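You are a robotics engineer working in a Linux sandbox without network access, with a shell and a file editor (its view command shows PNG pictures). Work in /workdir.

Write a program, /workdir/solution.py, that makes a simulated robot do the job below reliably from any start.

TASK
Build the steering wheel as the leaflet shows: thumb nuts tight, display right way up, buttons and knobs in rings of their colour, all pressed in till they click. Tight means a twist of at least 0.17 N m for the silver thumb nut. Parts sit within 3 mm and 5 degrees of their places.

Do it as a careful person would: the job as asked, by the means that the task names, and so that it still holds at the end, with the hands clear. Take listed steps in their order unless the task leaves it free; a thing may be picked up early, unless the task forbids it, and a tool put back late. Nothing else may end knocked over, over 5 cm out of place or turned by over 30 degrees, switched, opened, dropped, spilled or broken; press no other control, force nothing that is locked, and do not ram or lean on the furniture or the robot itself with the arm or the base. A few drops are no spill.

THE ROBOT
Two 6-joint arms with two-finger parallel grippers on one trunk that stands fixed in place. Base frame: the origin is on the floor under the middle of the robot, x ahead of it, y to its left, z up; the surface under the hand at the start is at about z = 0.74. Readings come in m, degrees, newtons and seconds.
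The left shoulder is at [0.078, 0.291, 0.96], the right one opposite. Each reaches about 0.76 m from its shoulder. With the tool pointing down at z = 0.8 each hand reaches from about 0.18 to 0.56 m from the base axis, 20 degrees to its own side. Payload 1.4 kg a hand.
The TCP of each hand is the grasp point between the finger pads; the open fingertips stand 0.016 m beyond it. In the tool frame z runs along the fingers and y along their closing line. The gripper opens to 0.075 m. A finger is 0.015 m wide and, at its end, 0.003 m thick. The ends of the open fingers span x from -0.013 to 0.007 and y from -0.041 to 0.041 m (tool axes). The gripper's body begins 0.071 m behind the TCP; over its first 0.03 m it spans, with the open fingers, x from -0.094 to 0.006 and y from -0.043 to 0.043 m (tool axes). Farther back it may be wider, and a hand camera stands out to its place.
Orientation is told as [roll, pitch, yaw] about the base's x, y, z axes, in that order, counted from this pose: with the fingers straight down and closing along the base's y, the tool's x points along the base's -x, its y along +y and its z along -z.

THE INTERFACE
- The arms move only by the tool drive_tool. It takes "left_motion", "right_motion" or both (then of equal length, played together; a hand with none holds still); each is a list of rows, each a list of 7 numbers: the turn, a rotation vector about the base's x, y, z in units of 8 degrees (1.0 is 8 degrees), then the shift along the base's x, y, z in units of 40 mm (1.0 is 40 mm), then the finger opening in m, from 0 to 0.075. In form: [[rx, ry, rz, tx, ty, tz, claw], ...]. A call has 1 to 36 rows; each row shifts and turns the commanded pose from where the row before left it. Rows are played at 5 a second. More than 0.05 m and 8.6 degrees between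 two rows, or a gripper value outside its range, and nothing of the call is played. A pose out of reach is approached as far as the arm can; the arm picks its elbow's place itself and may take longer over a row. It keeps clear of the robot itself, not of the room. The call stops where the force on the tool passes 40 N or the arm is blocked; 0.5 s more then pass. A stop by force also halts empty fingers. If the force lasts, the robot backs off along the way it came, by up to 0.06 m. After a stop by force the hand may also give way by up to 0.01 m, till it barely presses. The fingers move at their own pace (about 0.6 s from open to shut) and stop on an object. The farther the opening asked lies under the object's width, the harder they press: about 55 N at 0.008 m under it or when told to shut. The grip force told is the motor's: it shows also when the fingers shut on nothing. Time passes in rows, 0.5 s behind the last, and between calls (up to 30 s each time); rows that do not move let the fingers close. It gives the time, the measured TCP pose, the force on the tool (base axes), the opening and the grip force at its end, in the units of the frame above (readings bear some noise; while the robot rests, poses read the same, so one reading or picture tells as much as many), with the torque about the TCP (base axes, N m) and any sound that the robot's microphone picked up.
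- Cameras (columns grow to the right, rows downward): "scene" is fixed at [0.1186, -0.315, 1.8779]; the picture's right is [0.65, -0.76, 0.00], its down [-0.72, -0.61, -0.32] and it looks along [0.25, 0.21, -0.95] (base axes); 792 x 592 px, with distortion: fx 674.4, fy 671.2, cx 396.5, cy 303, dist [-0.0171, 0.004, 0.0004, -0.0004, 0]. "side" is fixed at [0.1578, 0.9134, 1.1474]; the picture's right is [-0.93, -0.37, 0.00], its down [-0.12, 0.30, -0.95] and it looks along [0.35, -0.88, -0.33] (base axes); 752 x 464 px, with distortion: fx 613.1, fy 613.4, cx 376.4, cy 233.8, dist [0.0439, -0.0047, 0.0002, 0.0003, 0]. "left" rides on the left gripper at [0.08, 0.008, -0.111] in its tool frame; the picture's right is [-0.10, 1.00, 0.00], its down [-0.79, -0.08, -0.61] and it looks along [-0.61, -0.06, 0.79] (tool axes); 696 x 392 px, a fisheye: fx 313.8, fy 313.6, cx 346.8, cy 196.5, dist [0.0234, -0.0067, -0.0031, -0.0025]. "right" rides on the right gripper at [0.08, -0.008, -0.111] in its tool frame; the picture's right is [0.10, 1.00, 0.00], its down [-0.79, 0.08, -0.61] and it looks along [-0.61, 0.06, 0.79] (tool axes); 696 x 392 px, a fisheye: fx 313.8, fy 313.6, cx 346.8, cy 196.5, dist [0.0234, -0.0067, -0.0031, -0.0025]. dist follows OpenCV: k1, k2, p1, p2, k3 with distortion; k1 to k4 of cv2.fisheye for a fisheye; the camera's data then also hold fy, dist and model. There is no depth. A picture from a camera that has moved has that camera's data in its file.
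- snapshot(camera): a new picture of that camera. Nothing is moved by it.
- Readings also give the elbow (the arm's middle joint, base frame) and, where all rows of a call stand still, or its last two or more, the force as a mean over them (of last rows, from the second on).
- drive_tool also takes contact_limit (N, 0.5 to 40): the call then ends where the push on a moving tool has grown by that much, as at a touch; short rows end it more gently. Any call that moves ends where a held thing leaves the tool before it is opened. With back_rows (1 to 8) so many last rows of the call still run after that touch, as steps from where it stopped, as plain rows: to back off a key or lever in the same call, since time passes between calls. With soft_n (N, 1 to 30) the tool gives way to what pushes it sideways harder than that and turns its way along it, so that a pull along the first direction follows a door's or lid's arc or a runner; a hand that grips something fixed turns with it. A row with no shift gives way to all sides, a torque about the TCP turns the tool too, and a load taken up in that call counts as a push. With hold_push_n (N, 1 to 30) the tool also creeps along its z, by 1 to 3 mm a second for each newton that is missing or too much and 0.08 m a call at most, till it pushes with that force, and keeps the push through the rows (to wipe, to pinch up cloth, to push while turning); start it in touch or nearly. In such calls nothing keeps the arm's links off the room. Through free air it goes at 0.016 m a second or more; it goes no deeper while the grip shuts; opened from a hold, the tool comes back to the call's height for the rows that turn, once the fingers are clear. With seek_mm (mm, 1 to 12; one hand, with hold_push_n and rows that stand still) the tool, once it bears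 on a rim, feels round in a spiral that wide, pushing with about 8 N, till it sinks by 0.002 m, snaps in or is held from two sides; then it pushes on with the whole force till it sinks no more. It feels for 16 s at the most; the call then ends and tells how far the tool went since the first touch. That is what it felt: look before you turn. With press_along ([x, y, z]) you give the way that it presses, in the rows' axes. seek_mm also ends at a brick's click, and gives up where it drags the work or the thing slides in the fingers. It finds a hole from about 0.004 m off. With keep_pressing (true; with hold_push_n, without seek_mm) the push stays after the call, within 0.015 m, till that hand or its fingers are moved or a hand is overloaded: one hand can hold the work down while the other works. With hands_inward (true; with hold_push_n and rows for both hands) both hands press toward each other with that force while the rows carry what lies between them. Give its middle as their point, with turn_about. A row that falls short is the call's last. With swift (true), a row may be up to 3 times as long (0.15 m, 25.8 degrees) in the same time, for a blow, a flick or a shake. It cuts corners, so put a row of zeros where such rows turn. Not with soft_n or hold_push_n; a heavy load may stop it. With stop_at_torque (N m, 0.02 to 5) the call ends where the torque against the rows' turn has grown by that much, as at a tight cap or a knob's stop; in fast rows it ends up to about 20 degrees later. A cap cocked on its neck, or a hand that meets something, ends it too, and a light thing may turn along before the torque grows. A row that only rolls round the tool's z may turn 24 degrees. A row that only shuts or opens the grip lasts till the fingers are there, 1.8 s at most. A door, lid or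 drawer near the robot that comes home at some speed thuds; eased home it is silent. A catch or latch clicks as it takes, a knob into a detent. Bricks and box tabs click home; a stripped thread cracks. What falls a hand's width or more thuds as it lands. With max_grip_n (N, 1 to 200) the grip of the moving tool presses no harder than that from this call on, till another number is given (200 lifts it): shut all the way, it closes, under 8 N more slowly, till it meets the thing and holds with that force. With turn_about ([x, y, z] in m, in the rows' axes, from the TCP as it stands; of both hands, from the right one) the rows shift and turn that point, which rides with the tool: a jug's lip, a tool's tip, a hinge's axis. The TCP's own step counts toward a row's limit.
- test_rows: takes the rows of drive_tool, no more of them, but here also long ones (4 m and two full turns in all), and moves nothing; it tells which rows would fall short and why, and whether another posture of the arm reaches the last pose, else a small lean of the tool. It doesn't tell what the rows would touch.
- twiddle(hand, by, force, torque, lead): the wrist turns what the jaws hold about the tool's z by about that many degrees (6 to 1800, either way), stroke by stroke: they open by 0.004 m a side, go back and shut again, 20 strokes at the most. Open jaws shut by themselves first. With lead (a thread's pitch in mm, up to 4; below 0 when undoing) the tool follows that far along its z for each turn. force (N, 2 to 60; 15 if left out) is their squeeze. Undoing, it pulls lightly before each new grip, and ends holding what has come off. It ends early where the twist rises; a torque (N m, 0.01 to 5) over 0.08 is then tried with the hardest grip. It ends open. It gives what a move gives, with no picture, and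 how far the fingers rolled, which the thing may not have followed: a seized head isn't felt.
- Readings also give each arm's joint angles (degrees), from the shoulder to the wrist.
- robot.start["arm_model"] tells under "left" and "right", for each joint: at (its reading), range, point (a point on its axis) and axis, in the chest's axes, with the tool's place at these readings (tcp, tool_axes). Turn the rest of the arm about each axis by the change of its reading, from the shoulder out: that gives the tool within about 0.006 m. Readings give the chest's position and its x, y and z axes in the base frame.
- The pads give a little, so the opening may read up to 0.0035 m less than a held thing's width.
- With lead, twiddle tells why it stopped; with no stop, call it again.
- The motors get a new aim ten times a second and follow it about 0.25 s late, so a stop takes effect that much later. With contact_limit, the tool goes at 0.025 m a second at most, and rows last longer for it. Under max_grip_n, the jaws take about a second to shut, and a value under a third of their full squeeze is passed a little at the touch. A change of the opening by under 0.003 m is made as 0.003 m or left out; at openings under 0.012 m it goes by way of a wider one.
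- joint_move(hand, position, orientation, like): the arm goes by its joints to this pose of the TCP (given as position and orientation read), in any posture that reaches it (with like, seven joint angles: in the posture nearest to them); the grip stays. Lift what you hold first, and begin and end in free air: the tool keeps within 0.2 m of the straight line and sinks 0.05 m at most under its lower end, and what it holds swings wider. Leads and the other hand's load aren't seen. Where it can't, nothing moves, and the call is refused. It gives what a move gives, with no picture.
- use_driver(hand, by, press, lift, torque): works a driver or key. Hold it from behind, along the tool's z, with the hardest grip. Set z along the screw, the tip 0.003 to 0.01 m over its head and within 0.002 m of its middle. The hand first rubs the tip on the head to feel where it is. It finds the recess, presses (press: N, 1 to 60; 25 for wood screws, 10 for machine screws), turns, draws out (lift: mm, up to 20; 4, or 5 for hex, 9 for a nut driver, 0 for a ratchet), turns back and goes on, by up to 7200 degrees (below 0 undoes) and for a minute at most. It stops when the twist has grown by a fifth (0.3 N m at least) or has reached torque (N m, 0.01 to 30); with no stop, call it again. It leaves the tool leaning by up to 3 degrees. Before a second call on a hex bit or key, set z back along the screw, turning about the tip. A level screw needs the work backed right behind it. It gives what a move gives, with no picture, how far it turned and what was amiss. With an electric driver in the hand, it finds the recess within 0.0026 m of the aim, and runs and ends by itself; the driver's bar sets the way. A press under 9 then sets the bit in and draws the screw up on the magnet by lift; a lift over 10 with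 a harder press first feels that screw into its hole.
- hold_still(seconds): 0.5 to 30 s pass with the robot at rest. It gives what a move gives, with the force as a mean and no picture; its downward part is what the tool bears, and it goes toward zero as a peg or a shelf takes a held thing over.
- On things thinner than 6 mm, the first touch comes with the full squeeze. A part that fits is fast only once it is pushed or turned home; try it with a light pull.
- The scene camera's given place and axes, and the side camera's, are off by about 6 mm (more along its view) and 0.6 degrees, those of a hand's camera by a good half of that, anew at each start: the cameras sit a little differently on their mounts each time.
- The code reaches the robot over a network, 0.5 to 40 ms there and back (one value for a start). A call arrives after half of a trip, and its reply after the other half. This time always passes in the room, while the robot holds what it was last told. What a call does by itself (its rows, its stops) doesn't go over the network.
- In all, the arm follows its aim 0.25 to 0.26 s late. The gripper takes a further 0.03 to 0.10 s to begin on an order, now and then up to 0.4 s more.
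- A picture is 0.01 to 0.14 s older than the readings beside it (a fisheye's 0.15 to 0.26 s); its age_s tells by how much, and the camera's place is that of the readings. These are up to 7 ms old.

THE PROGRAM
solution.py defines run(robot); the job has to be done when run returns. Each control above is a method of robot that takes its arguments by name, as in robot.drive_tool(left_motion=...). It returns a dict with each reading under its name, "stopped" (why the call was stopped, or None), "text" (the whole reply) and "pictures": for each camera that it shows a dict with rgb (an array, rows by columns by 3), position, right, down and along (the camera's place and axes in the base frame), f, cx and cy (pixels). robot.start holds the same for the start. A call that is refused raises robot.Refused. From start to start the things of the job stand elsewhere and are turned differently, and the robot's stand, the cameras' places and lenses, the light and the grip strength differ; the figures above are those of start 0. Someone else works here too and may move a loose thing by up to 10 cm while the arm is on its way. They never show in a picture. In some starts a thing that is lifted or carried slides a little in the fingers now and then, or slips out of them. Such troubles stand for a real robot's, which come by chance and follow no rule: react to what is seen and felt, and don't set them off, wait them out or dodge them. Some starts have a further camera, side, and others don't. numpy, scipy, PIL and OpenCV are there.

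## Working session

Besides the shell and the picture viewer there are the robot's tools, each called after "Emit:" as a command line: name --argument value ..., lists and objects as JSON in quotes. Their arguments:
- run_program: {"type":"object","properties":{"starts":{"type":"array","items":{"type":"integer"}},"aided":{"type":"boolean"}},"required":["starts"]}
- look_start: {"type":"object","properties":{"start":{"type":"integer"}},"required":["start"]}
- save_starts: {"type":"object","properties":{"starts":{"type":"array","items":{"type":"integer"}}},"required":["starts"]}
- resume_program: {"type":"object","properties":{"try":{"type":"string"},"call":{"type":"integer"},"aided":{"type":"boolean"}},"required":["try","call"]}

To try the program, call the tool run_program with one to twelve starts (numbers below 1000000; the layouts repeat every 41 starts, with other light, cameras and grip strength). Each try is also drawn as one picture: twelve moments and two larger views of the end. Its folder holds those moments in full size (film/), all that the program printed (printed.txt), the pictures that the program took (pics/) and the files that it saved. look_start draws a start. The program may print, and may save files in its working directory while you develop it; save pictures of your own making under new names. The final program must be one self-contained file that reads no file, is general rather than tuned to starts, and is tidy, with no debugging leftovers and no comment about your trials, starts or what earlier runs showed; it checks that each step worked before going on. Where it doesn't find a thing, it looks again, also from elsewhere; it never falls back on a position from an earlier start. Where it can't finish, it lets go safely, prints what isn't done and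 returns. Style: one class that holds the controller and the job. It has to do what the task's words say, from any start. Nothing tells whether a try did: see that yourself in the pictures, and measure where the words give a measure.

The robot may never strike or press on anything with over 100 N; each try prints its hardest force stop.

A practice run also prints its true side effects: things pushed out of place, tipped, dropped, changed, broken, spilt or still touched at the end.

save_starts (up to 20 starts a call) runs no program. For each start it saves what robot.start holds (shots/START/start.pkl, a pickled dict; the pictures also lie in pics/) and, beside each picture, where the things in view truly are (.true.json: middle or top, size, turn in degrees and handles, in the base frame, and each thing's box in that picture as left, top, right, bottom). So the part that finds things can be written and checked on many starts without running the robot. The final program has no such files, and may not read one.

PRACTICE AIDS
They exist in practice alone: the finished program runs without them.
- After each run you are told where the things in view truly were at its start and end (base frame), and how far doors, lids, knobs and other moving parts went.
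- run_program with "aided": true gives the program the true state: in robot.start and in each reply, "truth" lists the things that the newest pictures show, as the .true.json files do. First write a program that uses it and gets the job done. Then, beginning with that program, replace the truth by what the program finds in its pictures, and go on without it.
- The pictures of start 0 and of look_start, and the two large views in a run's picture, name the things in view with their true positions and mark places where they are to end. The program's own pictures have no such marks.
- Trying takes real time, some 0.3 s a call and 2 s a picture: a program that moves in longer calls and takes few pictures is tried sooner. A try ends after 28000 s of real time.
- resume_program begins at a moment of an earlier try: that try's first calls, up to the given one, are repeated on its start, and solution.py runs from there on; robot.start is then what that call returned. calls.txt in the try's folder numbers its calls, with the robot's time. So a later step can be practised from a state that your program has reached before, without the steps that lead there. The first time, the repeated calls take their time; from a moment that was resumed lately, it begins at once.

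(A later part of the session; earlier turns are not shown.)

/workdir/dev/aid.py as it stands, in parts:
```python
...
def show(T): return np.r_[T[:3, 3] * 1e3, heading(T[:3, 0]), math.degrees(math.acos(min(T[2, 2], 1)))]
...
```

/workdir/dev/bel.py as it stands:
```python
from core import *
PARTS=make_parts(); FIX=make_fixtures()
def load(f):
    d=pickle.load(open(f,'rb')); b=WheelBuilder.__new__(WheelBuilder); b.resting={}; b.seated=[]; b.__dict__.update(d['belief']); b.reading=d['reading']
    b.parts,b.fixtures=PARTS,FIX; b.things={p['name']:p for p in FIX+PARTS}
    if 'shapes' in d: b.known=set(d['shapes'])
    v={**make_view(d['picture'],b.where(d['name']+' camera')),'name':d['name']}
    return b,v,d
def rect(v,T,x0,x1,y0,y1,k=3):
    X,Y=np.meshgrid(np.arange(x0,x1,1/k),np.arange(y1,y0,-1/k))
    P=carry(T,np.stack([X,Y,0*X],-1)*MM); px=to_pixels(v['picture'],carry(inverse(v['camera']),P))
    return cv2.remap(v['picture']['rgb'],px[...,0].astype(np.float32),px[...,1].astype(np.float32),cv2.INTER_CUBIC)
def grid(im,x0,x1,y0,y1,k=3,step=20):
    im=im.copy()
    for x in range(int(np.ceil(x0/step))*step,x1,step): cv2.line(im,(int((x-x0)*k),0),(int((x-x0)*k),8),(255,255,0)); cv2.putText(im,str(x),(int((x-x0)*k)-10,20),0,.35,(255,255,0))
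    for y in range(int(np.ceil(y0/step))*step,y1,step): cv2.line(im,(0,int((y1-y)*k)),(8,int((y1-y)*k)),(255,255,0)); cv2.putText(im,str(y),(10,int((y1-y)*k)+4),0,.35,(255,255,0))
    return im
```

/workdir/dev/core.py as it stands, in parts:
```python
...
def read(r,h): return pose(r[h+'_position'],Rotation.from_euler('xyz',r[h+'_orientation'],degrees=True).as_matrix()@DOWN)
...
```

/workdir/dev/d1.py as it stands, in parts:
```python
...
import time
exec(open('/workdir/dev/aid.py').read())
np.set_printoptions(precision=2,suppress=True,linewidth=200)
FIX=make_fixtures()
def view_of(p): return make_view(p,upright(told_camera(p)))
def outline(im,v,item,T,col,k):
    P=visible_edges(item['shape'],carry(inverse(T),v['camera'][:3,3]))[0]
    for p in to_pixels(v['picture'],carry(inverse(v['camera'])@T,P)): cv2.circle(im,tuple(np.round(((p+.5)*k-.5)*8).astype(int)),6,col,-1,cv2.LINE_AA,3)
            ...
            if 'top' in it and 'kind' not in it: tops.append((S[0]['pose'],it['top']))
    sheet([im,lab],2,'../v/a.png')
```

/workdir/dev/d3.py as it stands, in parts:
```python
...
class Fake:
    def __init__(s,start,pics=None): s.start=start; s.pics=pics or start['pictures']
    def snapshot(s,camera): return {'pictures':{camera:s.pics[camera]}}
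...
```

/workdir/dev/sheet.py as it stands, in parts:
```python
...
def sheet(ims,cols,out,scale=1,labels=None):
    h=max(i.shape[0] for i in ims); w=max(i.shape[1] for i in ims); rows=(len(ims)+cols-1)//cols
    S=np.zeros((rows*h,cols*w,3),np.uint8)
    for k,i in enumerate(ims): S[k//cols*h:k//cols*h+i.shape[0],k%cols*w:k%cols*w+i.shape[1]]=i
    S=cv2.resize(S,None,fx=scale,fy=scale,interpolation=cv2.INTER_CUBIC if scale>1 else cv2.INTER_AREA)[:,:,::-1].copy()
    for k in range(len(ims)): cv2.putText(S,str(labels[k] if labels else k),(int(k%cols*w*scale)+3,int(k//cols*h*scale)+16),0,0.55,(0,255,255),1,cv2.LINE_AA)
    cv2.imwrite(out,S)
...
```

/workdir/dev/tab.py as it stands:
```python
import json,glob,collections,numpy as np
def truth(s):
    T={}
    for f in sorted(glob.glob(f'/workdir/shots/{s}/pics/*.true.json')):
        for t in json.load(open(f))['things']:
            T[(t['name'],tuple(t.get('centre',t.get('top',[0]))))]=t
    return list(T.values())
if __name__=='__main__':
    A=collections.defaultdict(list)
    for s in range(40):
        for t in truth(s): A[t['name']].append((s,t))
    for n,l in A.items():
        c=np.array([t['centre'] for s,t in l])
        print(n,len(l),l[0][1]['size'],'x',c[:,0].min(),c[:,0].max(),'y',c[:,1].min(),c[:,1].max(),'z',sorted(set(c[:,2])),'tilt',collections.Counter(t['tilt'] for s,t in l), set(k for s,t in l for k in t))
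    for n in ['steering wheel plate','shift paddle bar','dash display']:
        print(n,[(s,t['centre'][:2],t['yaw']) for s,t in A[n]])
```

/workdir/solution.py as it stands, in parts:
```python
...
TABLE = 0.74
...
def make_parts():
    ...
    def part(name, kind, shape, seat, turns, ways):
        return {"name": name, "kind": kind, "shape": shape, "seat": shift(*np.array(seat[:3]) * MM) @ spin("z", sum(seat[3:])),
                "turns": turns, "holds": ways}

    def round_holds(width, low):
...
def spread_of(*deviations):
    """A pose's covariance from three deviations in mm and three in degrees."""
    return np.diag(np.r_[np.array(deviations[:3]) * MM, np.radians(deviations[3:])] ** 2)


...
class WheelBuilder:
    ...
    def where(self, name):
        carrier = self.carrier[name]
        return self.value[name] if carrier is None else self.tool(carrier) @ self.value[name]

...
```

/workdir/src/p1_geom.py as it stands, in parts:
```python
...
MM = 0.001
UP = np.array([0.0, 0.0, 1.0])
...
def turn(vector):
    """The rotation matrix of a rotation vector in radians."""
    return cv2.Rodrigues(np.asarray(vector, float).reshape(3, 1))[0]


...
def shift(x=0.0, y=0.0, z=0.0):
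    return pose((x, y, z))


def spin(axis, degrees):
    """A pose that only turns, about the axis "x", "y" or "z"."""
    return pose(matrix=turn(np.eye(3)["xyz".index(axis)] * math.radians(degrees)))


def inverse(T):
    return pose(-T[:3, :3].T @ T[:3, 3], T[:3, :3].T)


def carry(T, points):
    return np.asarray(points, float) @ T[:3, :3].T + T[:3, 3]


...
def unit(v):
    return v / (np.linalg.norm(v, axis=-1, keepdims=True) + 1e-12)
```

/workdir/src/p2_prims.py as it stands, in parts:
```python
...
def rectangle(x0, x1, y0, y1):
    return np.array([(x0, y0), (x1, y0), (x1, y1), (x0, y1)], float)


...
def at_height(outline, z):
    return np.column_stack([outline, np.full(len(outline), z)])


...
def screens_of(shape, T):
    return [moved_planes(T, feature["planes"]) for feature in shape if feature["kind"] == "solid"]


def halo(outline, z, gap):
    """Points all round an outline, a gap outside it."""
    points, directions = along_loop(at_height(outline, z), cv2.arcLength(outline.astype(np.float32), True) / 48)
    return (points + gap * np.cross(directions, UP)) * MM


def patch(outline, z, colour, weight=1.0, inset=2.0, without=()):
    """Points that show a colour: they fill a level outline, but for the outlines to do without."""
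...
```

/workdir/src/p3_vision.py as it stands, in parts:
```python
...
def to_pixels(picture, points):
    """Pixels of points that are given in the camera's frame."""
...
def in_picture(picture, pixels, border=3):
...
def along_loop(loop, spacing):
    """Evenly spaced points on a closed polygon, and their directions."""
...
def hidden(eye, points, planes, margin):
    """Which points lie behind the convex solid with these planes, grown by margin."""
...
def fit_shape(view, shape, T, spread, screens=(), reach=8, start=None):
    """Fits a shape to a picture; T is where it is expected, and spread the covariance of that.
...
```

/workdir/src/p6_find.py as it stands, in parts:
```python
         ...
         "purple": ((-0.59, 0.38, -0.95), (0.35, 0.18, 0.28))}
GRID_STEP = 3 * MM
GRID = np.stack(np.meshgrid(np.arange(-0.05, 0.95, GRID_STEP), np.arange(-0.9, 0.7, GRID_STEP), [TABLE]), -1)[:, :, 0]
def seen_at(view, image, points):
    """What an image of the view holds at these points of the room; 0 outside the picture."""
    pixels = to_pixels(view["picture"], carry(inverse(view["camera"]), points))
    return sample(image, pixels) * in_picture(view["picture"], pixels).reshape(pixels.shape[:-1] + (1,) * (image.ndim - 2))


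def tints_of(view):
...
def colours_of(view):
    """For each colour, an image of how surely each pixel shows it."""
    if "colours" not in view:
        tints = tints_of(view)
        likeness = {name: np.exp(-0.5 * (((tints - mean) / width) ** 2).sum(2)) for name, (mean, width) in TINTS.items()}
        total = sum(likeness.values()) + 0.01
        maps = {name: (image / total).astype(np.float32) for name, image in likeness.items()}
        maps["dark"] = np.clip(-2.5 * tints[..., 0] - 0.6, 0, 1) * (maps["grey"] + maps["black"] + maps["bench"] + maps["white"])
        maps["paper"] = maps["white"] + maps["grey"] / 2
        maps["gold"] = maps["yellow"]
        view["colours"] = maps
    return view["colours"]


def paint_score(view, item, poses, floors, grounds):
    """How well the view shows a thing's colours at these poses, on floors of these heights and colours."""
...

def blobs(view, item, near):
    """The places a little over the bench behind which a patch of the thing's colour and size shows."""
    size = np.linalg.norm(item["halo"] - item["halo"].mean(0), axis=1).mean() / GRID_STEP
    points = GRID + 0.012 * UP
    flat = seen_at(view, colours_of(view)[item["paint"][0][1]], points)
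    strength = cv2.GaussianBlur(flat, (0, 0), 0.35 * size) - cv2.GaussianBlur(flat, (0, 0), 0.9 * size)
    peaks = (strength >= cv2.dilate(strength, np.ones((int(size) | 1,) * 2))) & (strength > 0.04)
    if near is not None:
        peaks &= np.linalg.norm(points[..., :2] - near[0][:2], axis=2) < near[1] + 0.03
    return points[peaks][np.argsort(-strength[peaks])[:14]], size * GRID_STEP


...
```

View /workdir/v/a.png

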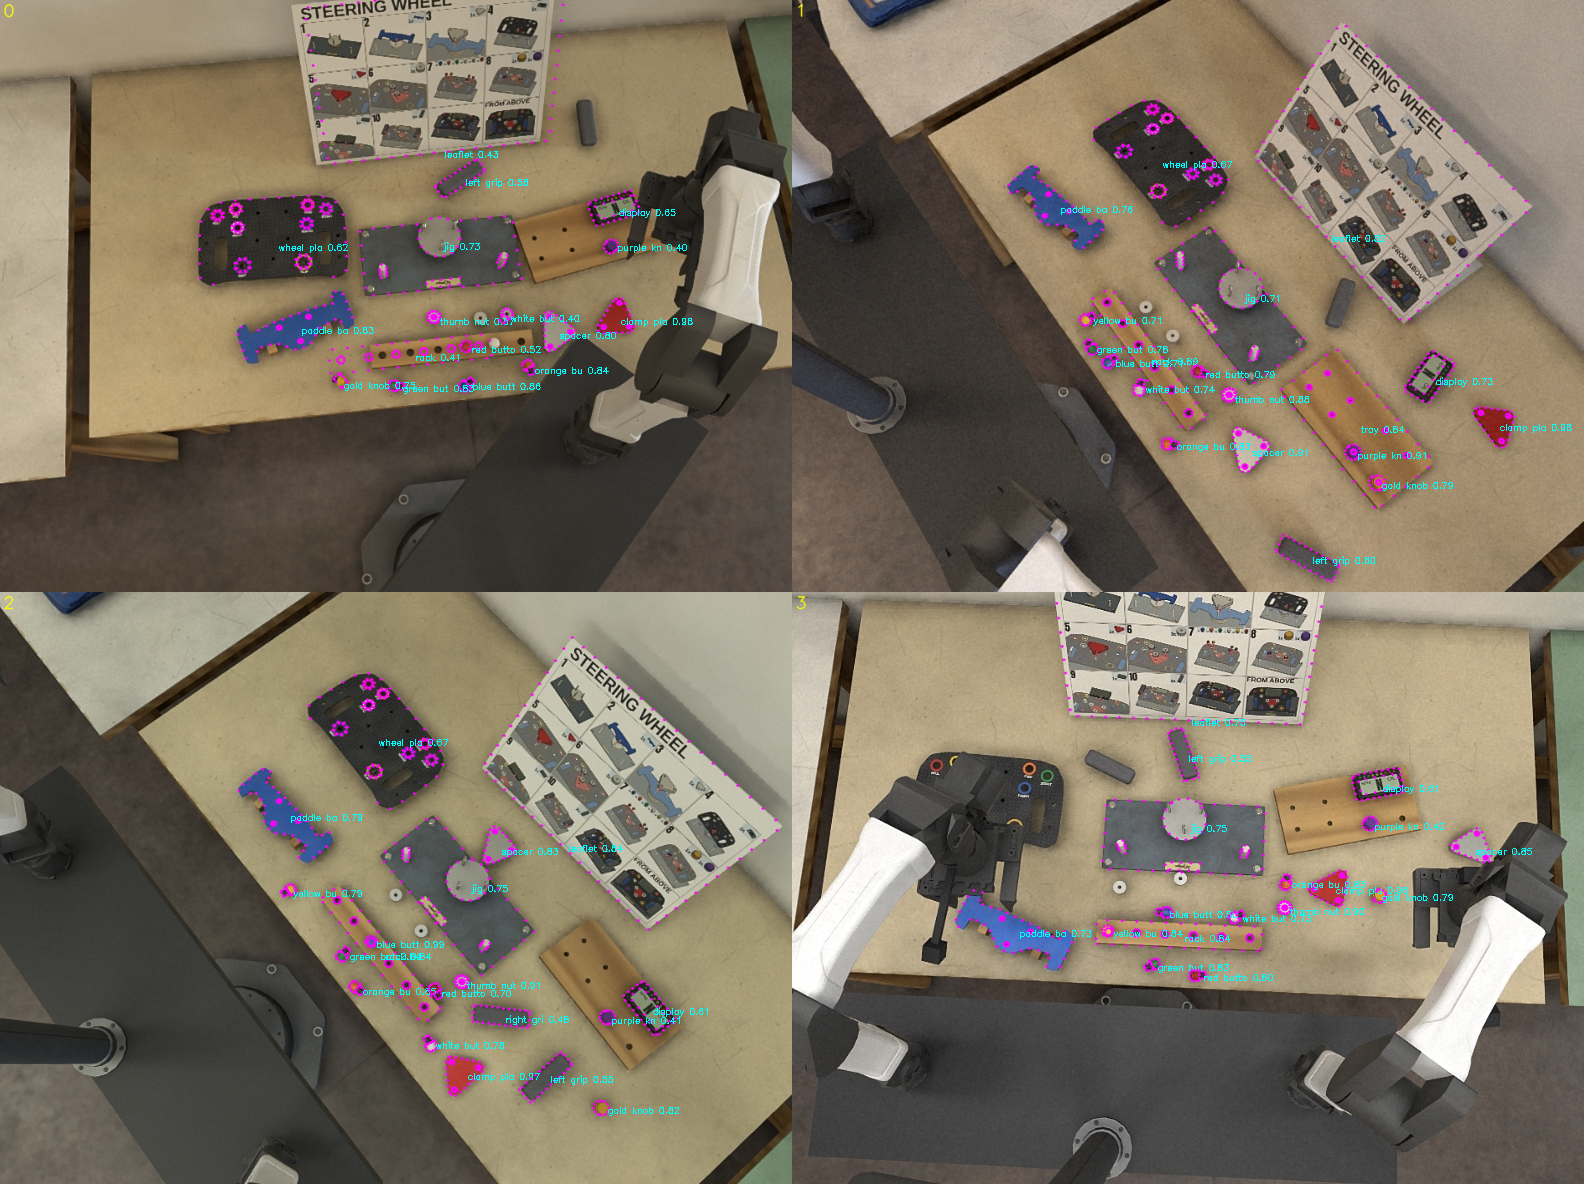

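```bash
cd /workdir && python - <<'E'
s=open('src/p6_find.py').read()
a=s.index('def blobs(')
s=s[:a]+'''def blobs(view, item, size, near, screens):
    """The places a little over the bench behind which a patch of the thing's colour and size shows."""
    points, cells = GRID + 0.012 * UP, size / GRID_STEP
    flat = seen_at(view, colours_of(view)[item["paint"][0][1]], points)
    strength = cv2.GaussianBlur(flat, (0, 0), 0.35 * cells) - cv2.GaussianBlur(flat, (0, 0), 0.9 * cells)
    peaks = (strength >= cv2.dilate(strength, np.ones((int(cells) | 1,) * 2))) & (strength > 0.04)
    if near is not None:
        peaks &= np.linalg.norm(points[..., :2] - near[0][:2], axis=2) < near[1] + size
    places = points[peaks][np.argsort(-strength[peaks])]
    for planes in screens:
        places = places[~hidden(view["camera"][:3, 3], places, planes, 0.0)]
    return places[:12]


def top_under(point, tops):
    """The height and the colour of what lies under a point."""
    found = [(T[2, 3] + height * MM, colour) for T, (outline, height, colour) in tops
             if cv2.pointPolygonTest(outline.astype(np.float32), tuple(carry(inverse(T), point)[:2] / MM), False) >= 0]
    return max(found, default=(TABLE, "bench"))


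def first_guesses(view, item, places, tops):
    """A thing in all its rests and turns on the lines of sight to these places: pose, floor, its colour, and rest."""
    eye, guesses = view["camera"][:3, 3], []
    for place, (rest, resting) in itertools.product(places, enumerate(item["rests"])):
        centre = carry(resting, item["paint"][0][0].mean(0))
        yaws = (0,) if item["turns"] is ANY_TURN and abs(resting[2, 2]) > 0.99 else ANY_TURN
        for floor in {TABLE, *(T[2, 3] + top[1] * MM for T, top in tops)}:
            point = eye + (place - eye) * (floor + centre[2] - eye[2]) / (place[2] - eye[2])
            height, ground = top_under(point, tops)
            if height == floor:
                guesses += [(shift(*point[:2], floor) @ spin("z", yaw) @ shift(*-centre[:2]) @ resting,
                             floor, item.get("ground", ground), rest) for yaw in yaws]
    return guesses


def sightings(view, item, tops=(), sockets=(), near=None, screens=()):
    """The likeliest poses of a thing in a view, best first: it rests on the bench or on a top, or stands in a socket."""
    middle, size = item["paint"][0][0].mean(0), np.linalg.norm(item["halo"] - item["halo"].mean(0), axis=1).mean()
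    guesses = first_guesses(view, item, blobs(view, item, size, near, screens), tops)
    guesses += [(T, T[2, 3], top_under(T[:3, 3], tops)[1], IN_SOCKET) for T in sockets]
    if not guesses:
        return []
    poses, floors, grounds, rests = (np.array(column) for column in zip(*guesses))
    axes = np.concatenate([np.zeros((1, 3)), np.eye(3), -np.eye(3)])
    rounds = [(np.array(list(itertools.product(np.linspace(-0.7, 0.7, 5 if size > 0.06 else 0), np.linspace(-0.7, 0.7, 5), [0]))
                        + [(0, 0, 0)]), 0.1)]
    rounds += [(axes * stride, min(0.04 / stride, 0.7)) for stride in np.geomspace(0.25, 0.02, 13)]
    for (moves, alike), keep in zip(rounds, np.geomspace(240, 30, len(rounds)).astype(int)):
        tried = np.repeat(poses[:, None], len(moves), axis=1)
        pivots, free = poses[:, :3, :3] @ middle, (rests != IN_SOCKET) | (moves.max() < 0.06)
        for index, (x, y, yaw) in enumerate(moves):
            twist = turn(UP * yaw)
            tried[free, index, :3, :3] = twist @ poses[free, :3, :3]
            tried[free, index, :3, 3] += (pivots - pivots @ twist.T + (x * size, y * size, 0))[free]
        scores = paint_score(view, item, tried.reshape(-1, 4, 4), floors.repeat(len(moves)), grounds.repeat(len(moves)))
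        scores = scores.reshape(len(poses), -1) * np.array(item["odds"] + [SOCKET_ODDS])[rests, None]
        order = np.argsort(-scores.max(1))[:2 * keep]
        poses, scores = tried[order, scores.argmax(1)[order]], scores.max(1)[order]
        floors, grounds, rests = floors[order], grounds[order], rests[order]
        centres = poses[:, :3, :3] @ middle + poses[:, :3, 3]
        same = (np.linalg.norm(centres[:, None] - centres, axis=2) < size / 3) & (rests[:, None] == rests)
        same &= np.einsum("aij,bij->ab", poses[:, :3, :3], poses[:, :3, :3]) > 1 + 2 * math.cos(alike)
        order = np.flatnonzero(~np.tril(same, -1).any(1))[:keep]
        poses, scores, floors, grounds, rests = poses[order], scores[order], floors[order], grounds[order], rests[order]
    return [{"pose": T, "paint": score, "rest": rest} for T, score, rest in zip(poses, scores, rests) if score > 0.25]
'''
s=s.replace('GRID_STEP = 3 * MM','IN_SOCKET, SOCKET_ODDS = -1, 1.25\nGRID_STEP = 3 * MM')
s=s.replace('''        maps["gold"] = maps["yellow"]''','''        maps["gold"], maps["rubber"] = maps["yellow"], maps["grey"] + maps["black"]''')
open('src/p6_find.py','w').write(s)
s=open('src/p5_parts.py').read()
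s=s.replace('''def lying(height, axis="y", tilt=0.0):
    """A way to rest on a level top."""
    return shift(z=height * MM) @ spin(axis, tilt)''','''def lying(height, axis="y", tilt=0.0, odds=1.0):
    """A way to rest on a level top, and how readily it is believed."""
    return shift(z=height * MM) @ spin(axis, tilt), odds''')
s=s.replace('''"rests": rests, "turns": turns, **more}''','''"turns": turns,
            "rests": [T for T, _ in rests], "odds": [odds for _, odds in rests], **more}''')
s=s.replace('carry(inverse(rest), bench)','carry(inverse(rest[0]), bench)')
s=s.replace('[lying(22), lying(0)]','[lying(22), lying(0, odds=0.8)]')
s=s.replace('lying(11, "y", 90)]','lying(11, "y", 90, 0.75)]')
s=s.replace('lying(12.1), lying(13.1, "y", 180)]','lying(12.1, odds=0.85), lying(13.1, "y", 180, 0.8)]')
s=s.replace('lying(11.1, "y", 90), lying(14, "y", 180)]','lying(11.1, "y", 90, 0.75), lying(14, "y", 180, 0.75)]')
s=s.replace('lying(7.3, "x", 23), lying(7.3, "x", -23)]','lying(7.3, "x", 23, 0.85), lying(7.3, "x", -23, 0.85)]')
s=s.replace('patch(outline, 9, "grey", 1, 3)','patch(outline, 9, "rubber", 1, 3)')
open('src/p5_parts.py','w').write(s)
s=open('src/p7_core.py').read()
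s=s.replace('''            point = carry(T, item["paint"][0][0].mean(0))
            return any(hidden(eye, (point + 2 * MM * unit(eye - point))[None], planes, 0.0)[0] for planes in screens)''','''            point = carry(T, item["paint"][0][0].mean(0))[None]
            return any(hidden(eye, point, planes, 0.0)[0] or (planes @ np.r_[point[0], 1]).max() < 1.5 * MM for planes in screens)''')
s=s.replace('''                options = sightings(view, item, tops, self.sockets(item), near)''','''                blind = screens_of(self.things["leaflet"]["shape"], self.where("leaflet")) if "leaflet" in self.known else ()
                options = sightings(view, item, tops, self.sockets(item), near, blind)''')
open('src/p7_core.py','w').write(s)
E
cd dev && time python d3.py 0 16
```

```text
1 survey [-6. 13.] missing ['gold knob'] BAD []
13 survey [ 3. -3.] missing [] BAD []
26 survey [-2.  4.] missing [] BAD []
38 survey [4. 7.] missing ['tray'] BAD ['display 0.61 [-2 -1 -4  0] r0 t0', 'purple knob 0.41 [-2 -1 -4 98] r0 t0']
0 scene [-9. 11.] missing ['jig', 'rack', 'wheel pla', 'thumb nut', 'thumb nut', 'white but', 'blue butt'] BAD []
1 scene [-5. 14.] missing ['tray', 'purple kn', 'gold knob', 'display'] BAD []
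2 scene [ 7. 12.] missing ['yellow bu', 'green but'] BAD []
3 scene [3. 7.] missing ['leaflet', 'wheel pla', 'thumb nut'] BAD []
4 scene [ -8. -15.] missing ['paddle ba', 'yellow bu'] BAD ['wheel plate 0.50 [-4 -8  0  0] r0 t0']
5 scene [10.  3.] missing ['wheel pla'] BAD []
6 scene [-12.  21.] missing ['wheel pla', 'gold knob'] BAD []
7 scene [-3. -1.] missing ['paddle ba', 'gold knob'] BAD []
8 scene [  5. -18.] missing ['jig', 'tray', 'spacer', 'wheel pla', 'thumb nut', 'thumb nut'] BAD ['display 0.69 [-1 -6 -4 -1] r0 t0', 'purple knob 0.42 [-1 -5 -4 71] r0 t0']
9 scene [ 3. 10.] missing ['leaflet', 'wheel pla'] BAD []
10 scene [10. -2.] missing ['tray', 'paddle ba', 'wheel pla', 'yellow bu', 'gold knob'] BAD ['display 0.58 [ 3 -4 -4 -1] r0 t0', 'purple knob 0.42 [ 2 -4 -4 71] r0 t0']
11 scene [-4. 11.] missing ['paddle ba', 'wheel pla'] BAD []
12 scene [19. -6.] missing ['jig', 'tray', 'spacer', 'wheel pla', 'clamp pla', 'right gri'] BAD ['display 0.63 [ 4 -4 -4  0] r0 t0', 'thumb nut 3 0.57 [-39 -79   0 113] r0 t0', 'green button 0.41 [  2   2   9 -82] r1 t0']
13 scene [ 3. -3.] missing ['paddle ba', 'right gri'] BAD []
14 scene [-3. 10.] missing ['wheel pla', 'yellow bu'] BAD ['paddle bar 0.57 [-2 13  0  0] r0 t0', 'display 0.59 [11 -1  0  0] r0 t0']
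15 scene [11. 13.] missing ['tray', 'spacer', 'wheel pla', 'yellow bu'] BAD ['gold knob 0.69 [-101  660    0  -17] r0 t0', 'display 0.59 [ 3 -2 -4  0] r0 t0', 'purple knob 0.41 [ 3 -2 -4 89] r0 t0']
real	1m35.679s
user	3m5.055s
sys	0m1.516s
```

```bash
cd /workdir/dev && cat > /tmp/a.py <<'E'
import sys; sys.path.insert(0,'/workdir/dev')
from d1 import *
ims=[]
for p in (pickle.load(open('../runs/017_start38/s0005.pkl','rb'))['picture'],pickle.load(open('../shots/15/start.pkl','rb'))['pictures']['scene'],pickle.load(open('../shots/10/start.pkl','rb'))['pictures']['scene']):
    v=view_of(p); it=FIX[2]; S=sightings(v,it); im=p['rgb'].copy()
    for s in S[:4]:
        f=fit_shape(v,it['shape'],s['pose'],spread_of(3,3,.1,.1,.1,4),(),6); print(round(s['paint'],2),round(f['share'],2),show(s['pose']))
    outline(im,v,it,S[0]['pose'],(255,0,255),1); c=to_pixels(p,carry(inverse(v['camera']),S[0]['pose'][:3,3]))
    ims+=[cv2.getRectSubPix(x,(240,200),tuple(map(float,c))) for x in (im,np.repeat((colours_of(v)['wood']*255).astype(np.uint8)[...,None],3,2))]
sheet(ims,6,'../v/a.png',1)
E
python /tmp/a.py
```

```text
0.58 0.21 [ 652.82 -404.98  740.     85.57    0.  ]
0.58 0.17 [ 652.82 -404.98  740.    -94.43    0.  ]
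0.33 0.16 [ 684.62 -392.69  740.    -13.55    0.  ]
0.33 0.13 [ 684.62 -392.69  740.    166.45    0.  ]
0.61 0.25 [ 593.86 -290.07  740.     90.      0.  ]
0.61 0.29 [ 593.86 -290.07  740.    -90.      0.  ]
0.35 0.19 [ 534.84 -259.67  740.    180.      0.  ]
0.35 0.19 [ 534.84 -259.67  740.      0.      0.  ]
0.6 0.29 [ 550.   -273.12  740.    -85.93    0.  ]
0.6 0.28 [ 550.   -273.12  740.     94.07    0.  ]
0.36 0.22 [ 488.75 -254.68  740.   -174.03    0.  ]
0.36 0.19 [ 488.75 -254.68  740.      5.97    0.  ]
```

View /workdir/v/a.png

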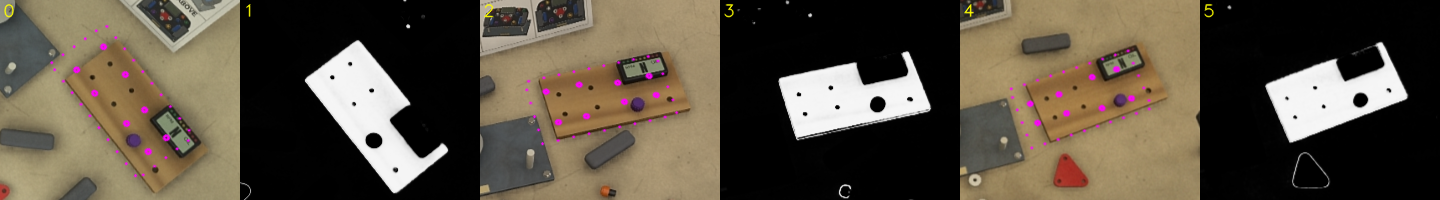

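```bash
cd /workdir && python - <<'E'
s=open('src/p2_prims.py').read()
s=s.replace('''    """Points all round an outline, a gap outside it."""
    points, directions = along_loop(at_height(outline, z), cv2.arcLength(outline.astype(np.float32), True) / 48)
    return (points + gap * np.cross(directions, UP)) * MM''','''    """Points all round an outline, a gap outside it; several gaps take turns."""
    points, directions = along_loop(at_height(outline, z), cv2.arcLength(outline.astype(np.float32), True) / 60)
    return (points + np.resize(gap, (len(points), 1)) * np.cross(directions, UP)) * MM''')
open('src/p2_prims.py','w').write(s)
s=open('src/p5_parts.py').read()
s=s.replace('halo(base, 3, 9)','halo(base, 3, (6, 12, 20))').replace('halo(outline, 2, 6)','halo(outline, 2, (4, 8))').replace('halo(outline, 2, 8)','halo(outline, 2, (5, 10, 18))')
s=s.replace('''def board(name, half_x, half_y, height, radius, centres, sockets):''','''def board(name, half_x, half_y, height, radius, centres, sockets, covered=()):''')
s=s.replace('''[patch(outline, height, "wood", 1, 3)], halo(outline, height / 2, 10), [lying(0)],
                 top=''','''[patch(outline, height, "wood", 1, 3, covered)], halo(outline, height / 2, (7, 13, 22)),
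                 [lying(0)], top=''')
s=s.replace('''3.8, centres, sockets)''','''3.8, centres, sockets, [rectangle(15, 105, 5, 60)])''')
open('src/p5_parts.py','w').write(s)
s=open('src/p6_find.py').read()
s=s.replace('''            tried[free, index, :3, 3] += (pivots - pivots @ twist.T + (x * size, y * size, 0))[free]''','''            tried[free, index, :3, 3] += (pivots - pivots @ twist.T + size * (x * np.cross(across, UP) + y * across))[free]''')
s=s.replace('''        for index, (x, y, yaw) in enumerate(moves):''','''        across = unit(poses[:, :3, 1] * (1, 1, 0))
        for index, (x, y, yaw) in enumerate(moves):''')
s=s.replace('np.geomspace(0.25, 0.02, 13)','np.geomspace(0.25, 0.02, 16)')
open('src/p6_find.py','w').write(s)
E
cd dev && time python d3.py 0 41 | cut -c1-330
```

```text
1 survey [-6. 13.] missing ['gold knob'] BAD []
13 survey [ 3. -3.] missing [] BAD []
26 survey [-2.  4.] missing [] BAD []
38 survey [4. 7.] missing [] BAD []
0 scene [-9. 11.] missing ['jig', 'rack', 'wheel pla', 'thumb nut', 'thumb nut', 'white but', 'blue butt'] BAD []
1 scene [-5. 14.] missing ['purple kn', 'gold knob', 'display'] BAD []
2 scene [ 7. 12.] missing ['yellow bu', 'green but'] BAD []
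3 scene [3. 7.] missing ['leaflet', 'wheel pla', 'thumb nut'] BAD []
4 scene [ -8. -15.] missing ['paddle ba', 'yellow bu'] BAD ['wheel plate 0.51 [-4 -8  0  0] r0 t0']
5 scene [10.  3.] missing ['wheel pla'] BAD []
6 scene [-13.  21.] missing ['paddle ba', 'wheel pla', 'gold knob'] BAD []
7 scene [-3. -1.] missing ['paddle ba', 'gold knob'] BAD []
8 scene [  5. -18.] missing ['tray', 'spacer', 'wheel pla', 'thumb nut', 'thumb nut'] BAD ['display 0.70 [-1 -6 -4 -1] r0 t0', 'purple knob 0.42 [-1 -5 -4 70] r0 t0']
9 scene [ 3. 10.] missing ['leaflet'] BAD []
10 scene [10. -2.] missing ['paddle ba', 'wheel pla', 'yellow bu', 'gold knob'] BAD []
11 scene [-4. 11.] missing ['paddle ba', 'wheel pla'] BAD []
12 scene [18. -6.] missing ['jig', 'tray', 'spacer', 'wheel pla', 'clamp pla'] BAD ['display 0.63 [ 5 -4 -4  0] r0 t0', 'thumb nut 3 0.57 [-38 -79   0  98] r0 t0']
13 scene [ 3. -3.] missing ['paddle ba', 'right gri'] BAD []
14 scene [-3. 10.] missing ['wheel pla', 'yellow bu'] BAD ['paddle bar 0.53 [-2 13  0  0] r0 t0', 'display 0.81 [11 -1  0  0] r0 t0']
15 scene [11. 14.] missing ['spacer', 'wheel pla', 'yellow bu'] BAD ['gold knob 0.72 [-101  660    0  -22] r0 t0']
16 scene [11. -7.] missing ['paddle ba', 'wheel pla', 'gold knob'] BAD []
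17 scene [ 8. -8.] missing ['wheel pla', 'gold knob'] BAD []
18 scene [ 4. 10.] missing ['rack', 'paddle ba', 'wheel pla', 'thumb nut', 'red butto', 'white but', 'green but'] BAD []
19 scene [11. 15.] missing ['rack', 'thumb nut', 'red butto', 'yellow bu'] BAD []
20 scene [11.  2.] missing ['jig', 'leaflet', 'wheel pla', 'thumb nut', 'orange bu'] BAD ['display 0.78 [-2 -1  8  0] r0 t0']
21 scene [9. 3.] missing ['jig', 'tray', 'leaflet', 'spacer', 'wheel pla', 'clamp pla', 'purple kn'] BAD ['display 0.64 [ 5 -3 -4  0] r0 t0']
22 scene [ 4. 15.] missing ['wheel pla'] BAD []
23 scene [ 6. -9.] missing ['wheel pla'] BAD []
24 scene [-1.  2.] missing ['jig', 'wheel pla', 'thumb nut', 'thumb nut', 'red butto', 'white but', 'orange bu'] BAD []
25 scene [-2.  8.] missing ['paddle ba', 'wheel pla', 'green but'] BAD []
26 scene [-1.  4.] missing ['paddle ba', 'yellow bu'] BAD []
27 scene [-6.  2.] missing [] BAD []
28 scene [ 7. -2.] missing ['paddle ba', 'wheel pla'] BAD ['clamp plate 0.75 [ -10   -1    0 -127] r0 t0']
29 scene [14. -7.] missing ['paddle ba', 'wheel pla', 'green but', 'right gri'] BAD []
30 scene [-7.  9.] missing ['red butto'] BAD ['white button 0.50 [230 -58  -2 -32] r1 t0']
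31 scene [-1. -8.] missing ['paddle ba', 'wheel pla'] BAD []
32 scene [ 5. -9.] missing [] BAD []
33 scene [ 2. -2.] missing ['jig', 'paddle ba', 'wheel pla', 'thumb nut', 'thumb nut', 'orange bu'] BAD []
34 scene [13.  3.] missing ['paddle ba', 'spacer', 'thumb nut', 'orange bu'] BAD []
35 scene [  5. -11.] missing ['paddle ba'] BAD []
36 scene [2. 2.] missing ['rack', 'yellow bu', 'orange bu', 'blue butt'] BAD ['white button 0.53 [280 168   7 151] r1 t90']
37 scene [ 7. -2.] missing ['jig', 'tray', 'paddle ba', 'clamp pla', 'red butto', 'purple kn', 'gold knob'] BAD ['display 0.58 [-2 -2 -4  0] r0 t0']
38 scene [3. 7.] missing ['paddle ba'] BAD []
39 scene [ 3. -3.] missing ['wheel pla'] BAD []
40 scene [-2. 10.] missing ['paddle ba', 'yellow bu'] BAD []
real	4m27.188s
user	8m22.121s
sys	0m3.767s
```

```bash
cd /workdir/dev && cat > /tmp/a.py <<'E'
import sys; sys.path.insert(0,'/workdir/dev')
from d1 import *
import collections
A=collections.defaultdict(list)
cls={'yellow push button':'yellow','gold rotary knob':'yellow','white push button':'white','silver thumb nut':'white','orange push button':'orange','red push button':'red','green push button':'green','blue push button':'blue','purple rotary knob':'purple'}
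for s in range(41):
    P=pickle.load(open(f'../shots/{s}/start.pkl','rb'))['pictures']
    for cam in P:
        if cam=='side': continue
        v=view_of(P[cam]); t_=tints_of(v); C=colours_of(v)
        for t in truth(s):
            if t['name'] not in cls: continue
            c=carry(inverse(v['camera']),np.array(t['centre'])); px=to_pixels(P[cam],c)
            if c[2]<.05 or not in_picture(P[cam],px,20): continue
            r=16; x,y=px.round().astype(int); m=(C[cls[t['name']]][y-r:y+r,x-r:x+r]>.3).astype(np.uint8)
            d=cv2.distanceTransform(m,cv2.DIST_L2,3); want=.009*P[cam]['f']/np.linalg.norm(c)
            if not .6*want<d.max()<1.6*want: continue
            A[t['name'],cam=='scene'].append(t_[y-r:y+r,x-r:x+r][d>.5*d.max()].mean(0))
for k in sorted(A): a=np.array(A[k]); print(k,len(a),np.median(a,0),np.percentile(a,3,0),np.percentile(a,97,0))
E
python /tmp/a.py
```

```text
('blue push button', False) 50 [-0.54 -0.44 -0.73] [-0.77 -0.52 -0.82] [-0.35 -0.37 -0.66]
('blue push button', True) 41 [-0.45 -0.42 -0.7 ] [-0.73 -0.48 -0.77] [-0.32 -0.35 -0.65]
('gold rotary knob', False) 57 [-0.58  0.2   0.88] [-0.77  0.16  0.68] [-0.4   0.25  0.99]
('gold rotary knob', True) 36 [-0.31  0.15  0.81] [-0.5   0.13  0.75] [-0.15  0.18  0.86]
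('green push button', False) 56 [-0.66 -0.74  0.34] [-0.92 -0.82  0.23] [-0.49 -0.59  0.39]
('green push button', True) 40 [-0.58 -0.69  0.31] [-0.94 -0.82  0.24] [-0.43 -0.62  0.39]
('orange push button', False) 51 [-0.54  0.54  0.49] [-0.75  0.49  0.37] [-0.36  0.58  0.66]
('orange push button', True) 37 [-0.38  0.51  0.44] [-0.62  0.48  0.32] [-0.27  0.54  0.55]
('purple rotary knob', False) 63 [-0.7   0.38 -0.93] [-0.85  0.3  -1.  ] [-0.54  0.41 -0.81]
('purple rotary knob', True) 39 [-0.46  0.35 -0.96] [-0.6   0.29 -1.  ] [-0.21  0.38 -0.89]
('red push button', False) 62 [-0.68  0.89 -0.11] [-1.04  0.73 -0.19] [-0.54  1.06 -0.02]
('red push button', True) 38 [-0.68  0.87 -0.11] [-0.94  0.75 -0.16] [-0.46  1.03 -0.05]
('silver thumb nut', False) 143 [ 0.06 -0.07 -0.16] [-0.15 -0.09 -0.2 ] [ 0.2  -0.06 -0.13]
('silver thumb nut', True) 92 [ 0.23 -0.08 -0.17] [-0.   -0.09 -0.19] [ 0.35 -0.07 -0.14]
('white push button', False) 63 [ 0.21 -0.07 -0.16] [ 0.09 -0.11 -0.23] [ 0.33 -0.06 -0.13]
('white push button', True) 34 [ 0.26 -0.08 -0.17] [ 0.07 -0.09 -0.21] [ 0.38 -0.06 -0.15]
('yellow push button', False) 56 [-0.31  0.08  0.96] [-0.5   0.04  0.67] [-0.14  0.1   1.22]
('yellow push button', True) 36 [-0.27  0.08  0.86] [-0.57  0.06  0.76] [-0.09  0.11  1.11]
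```

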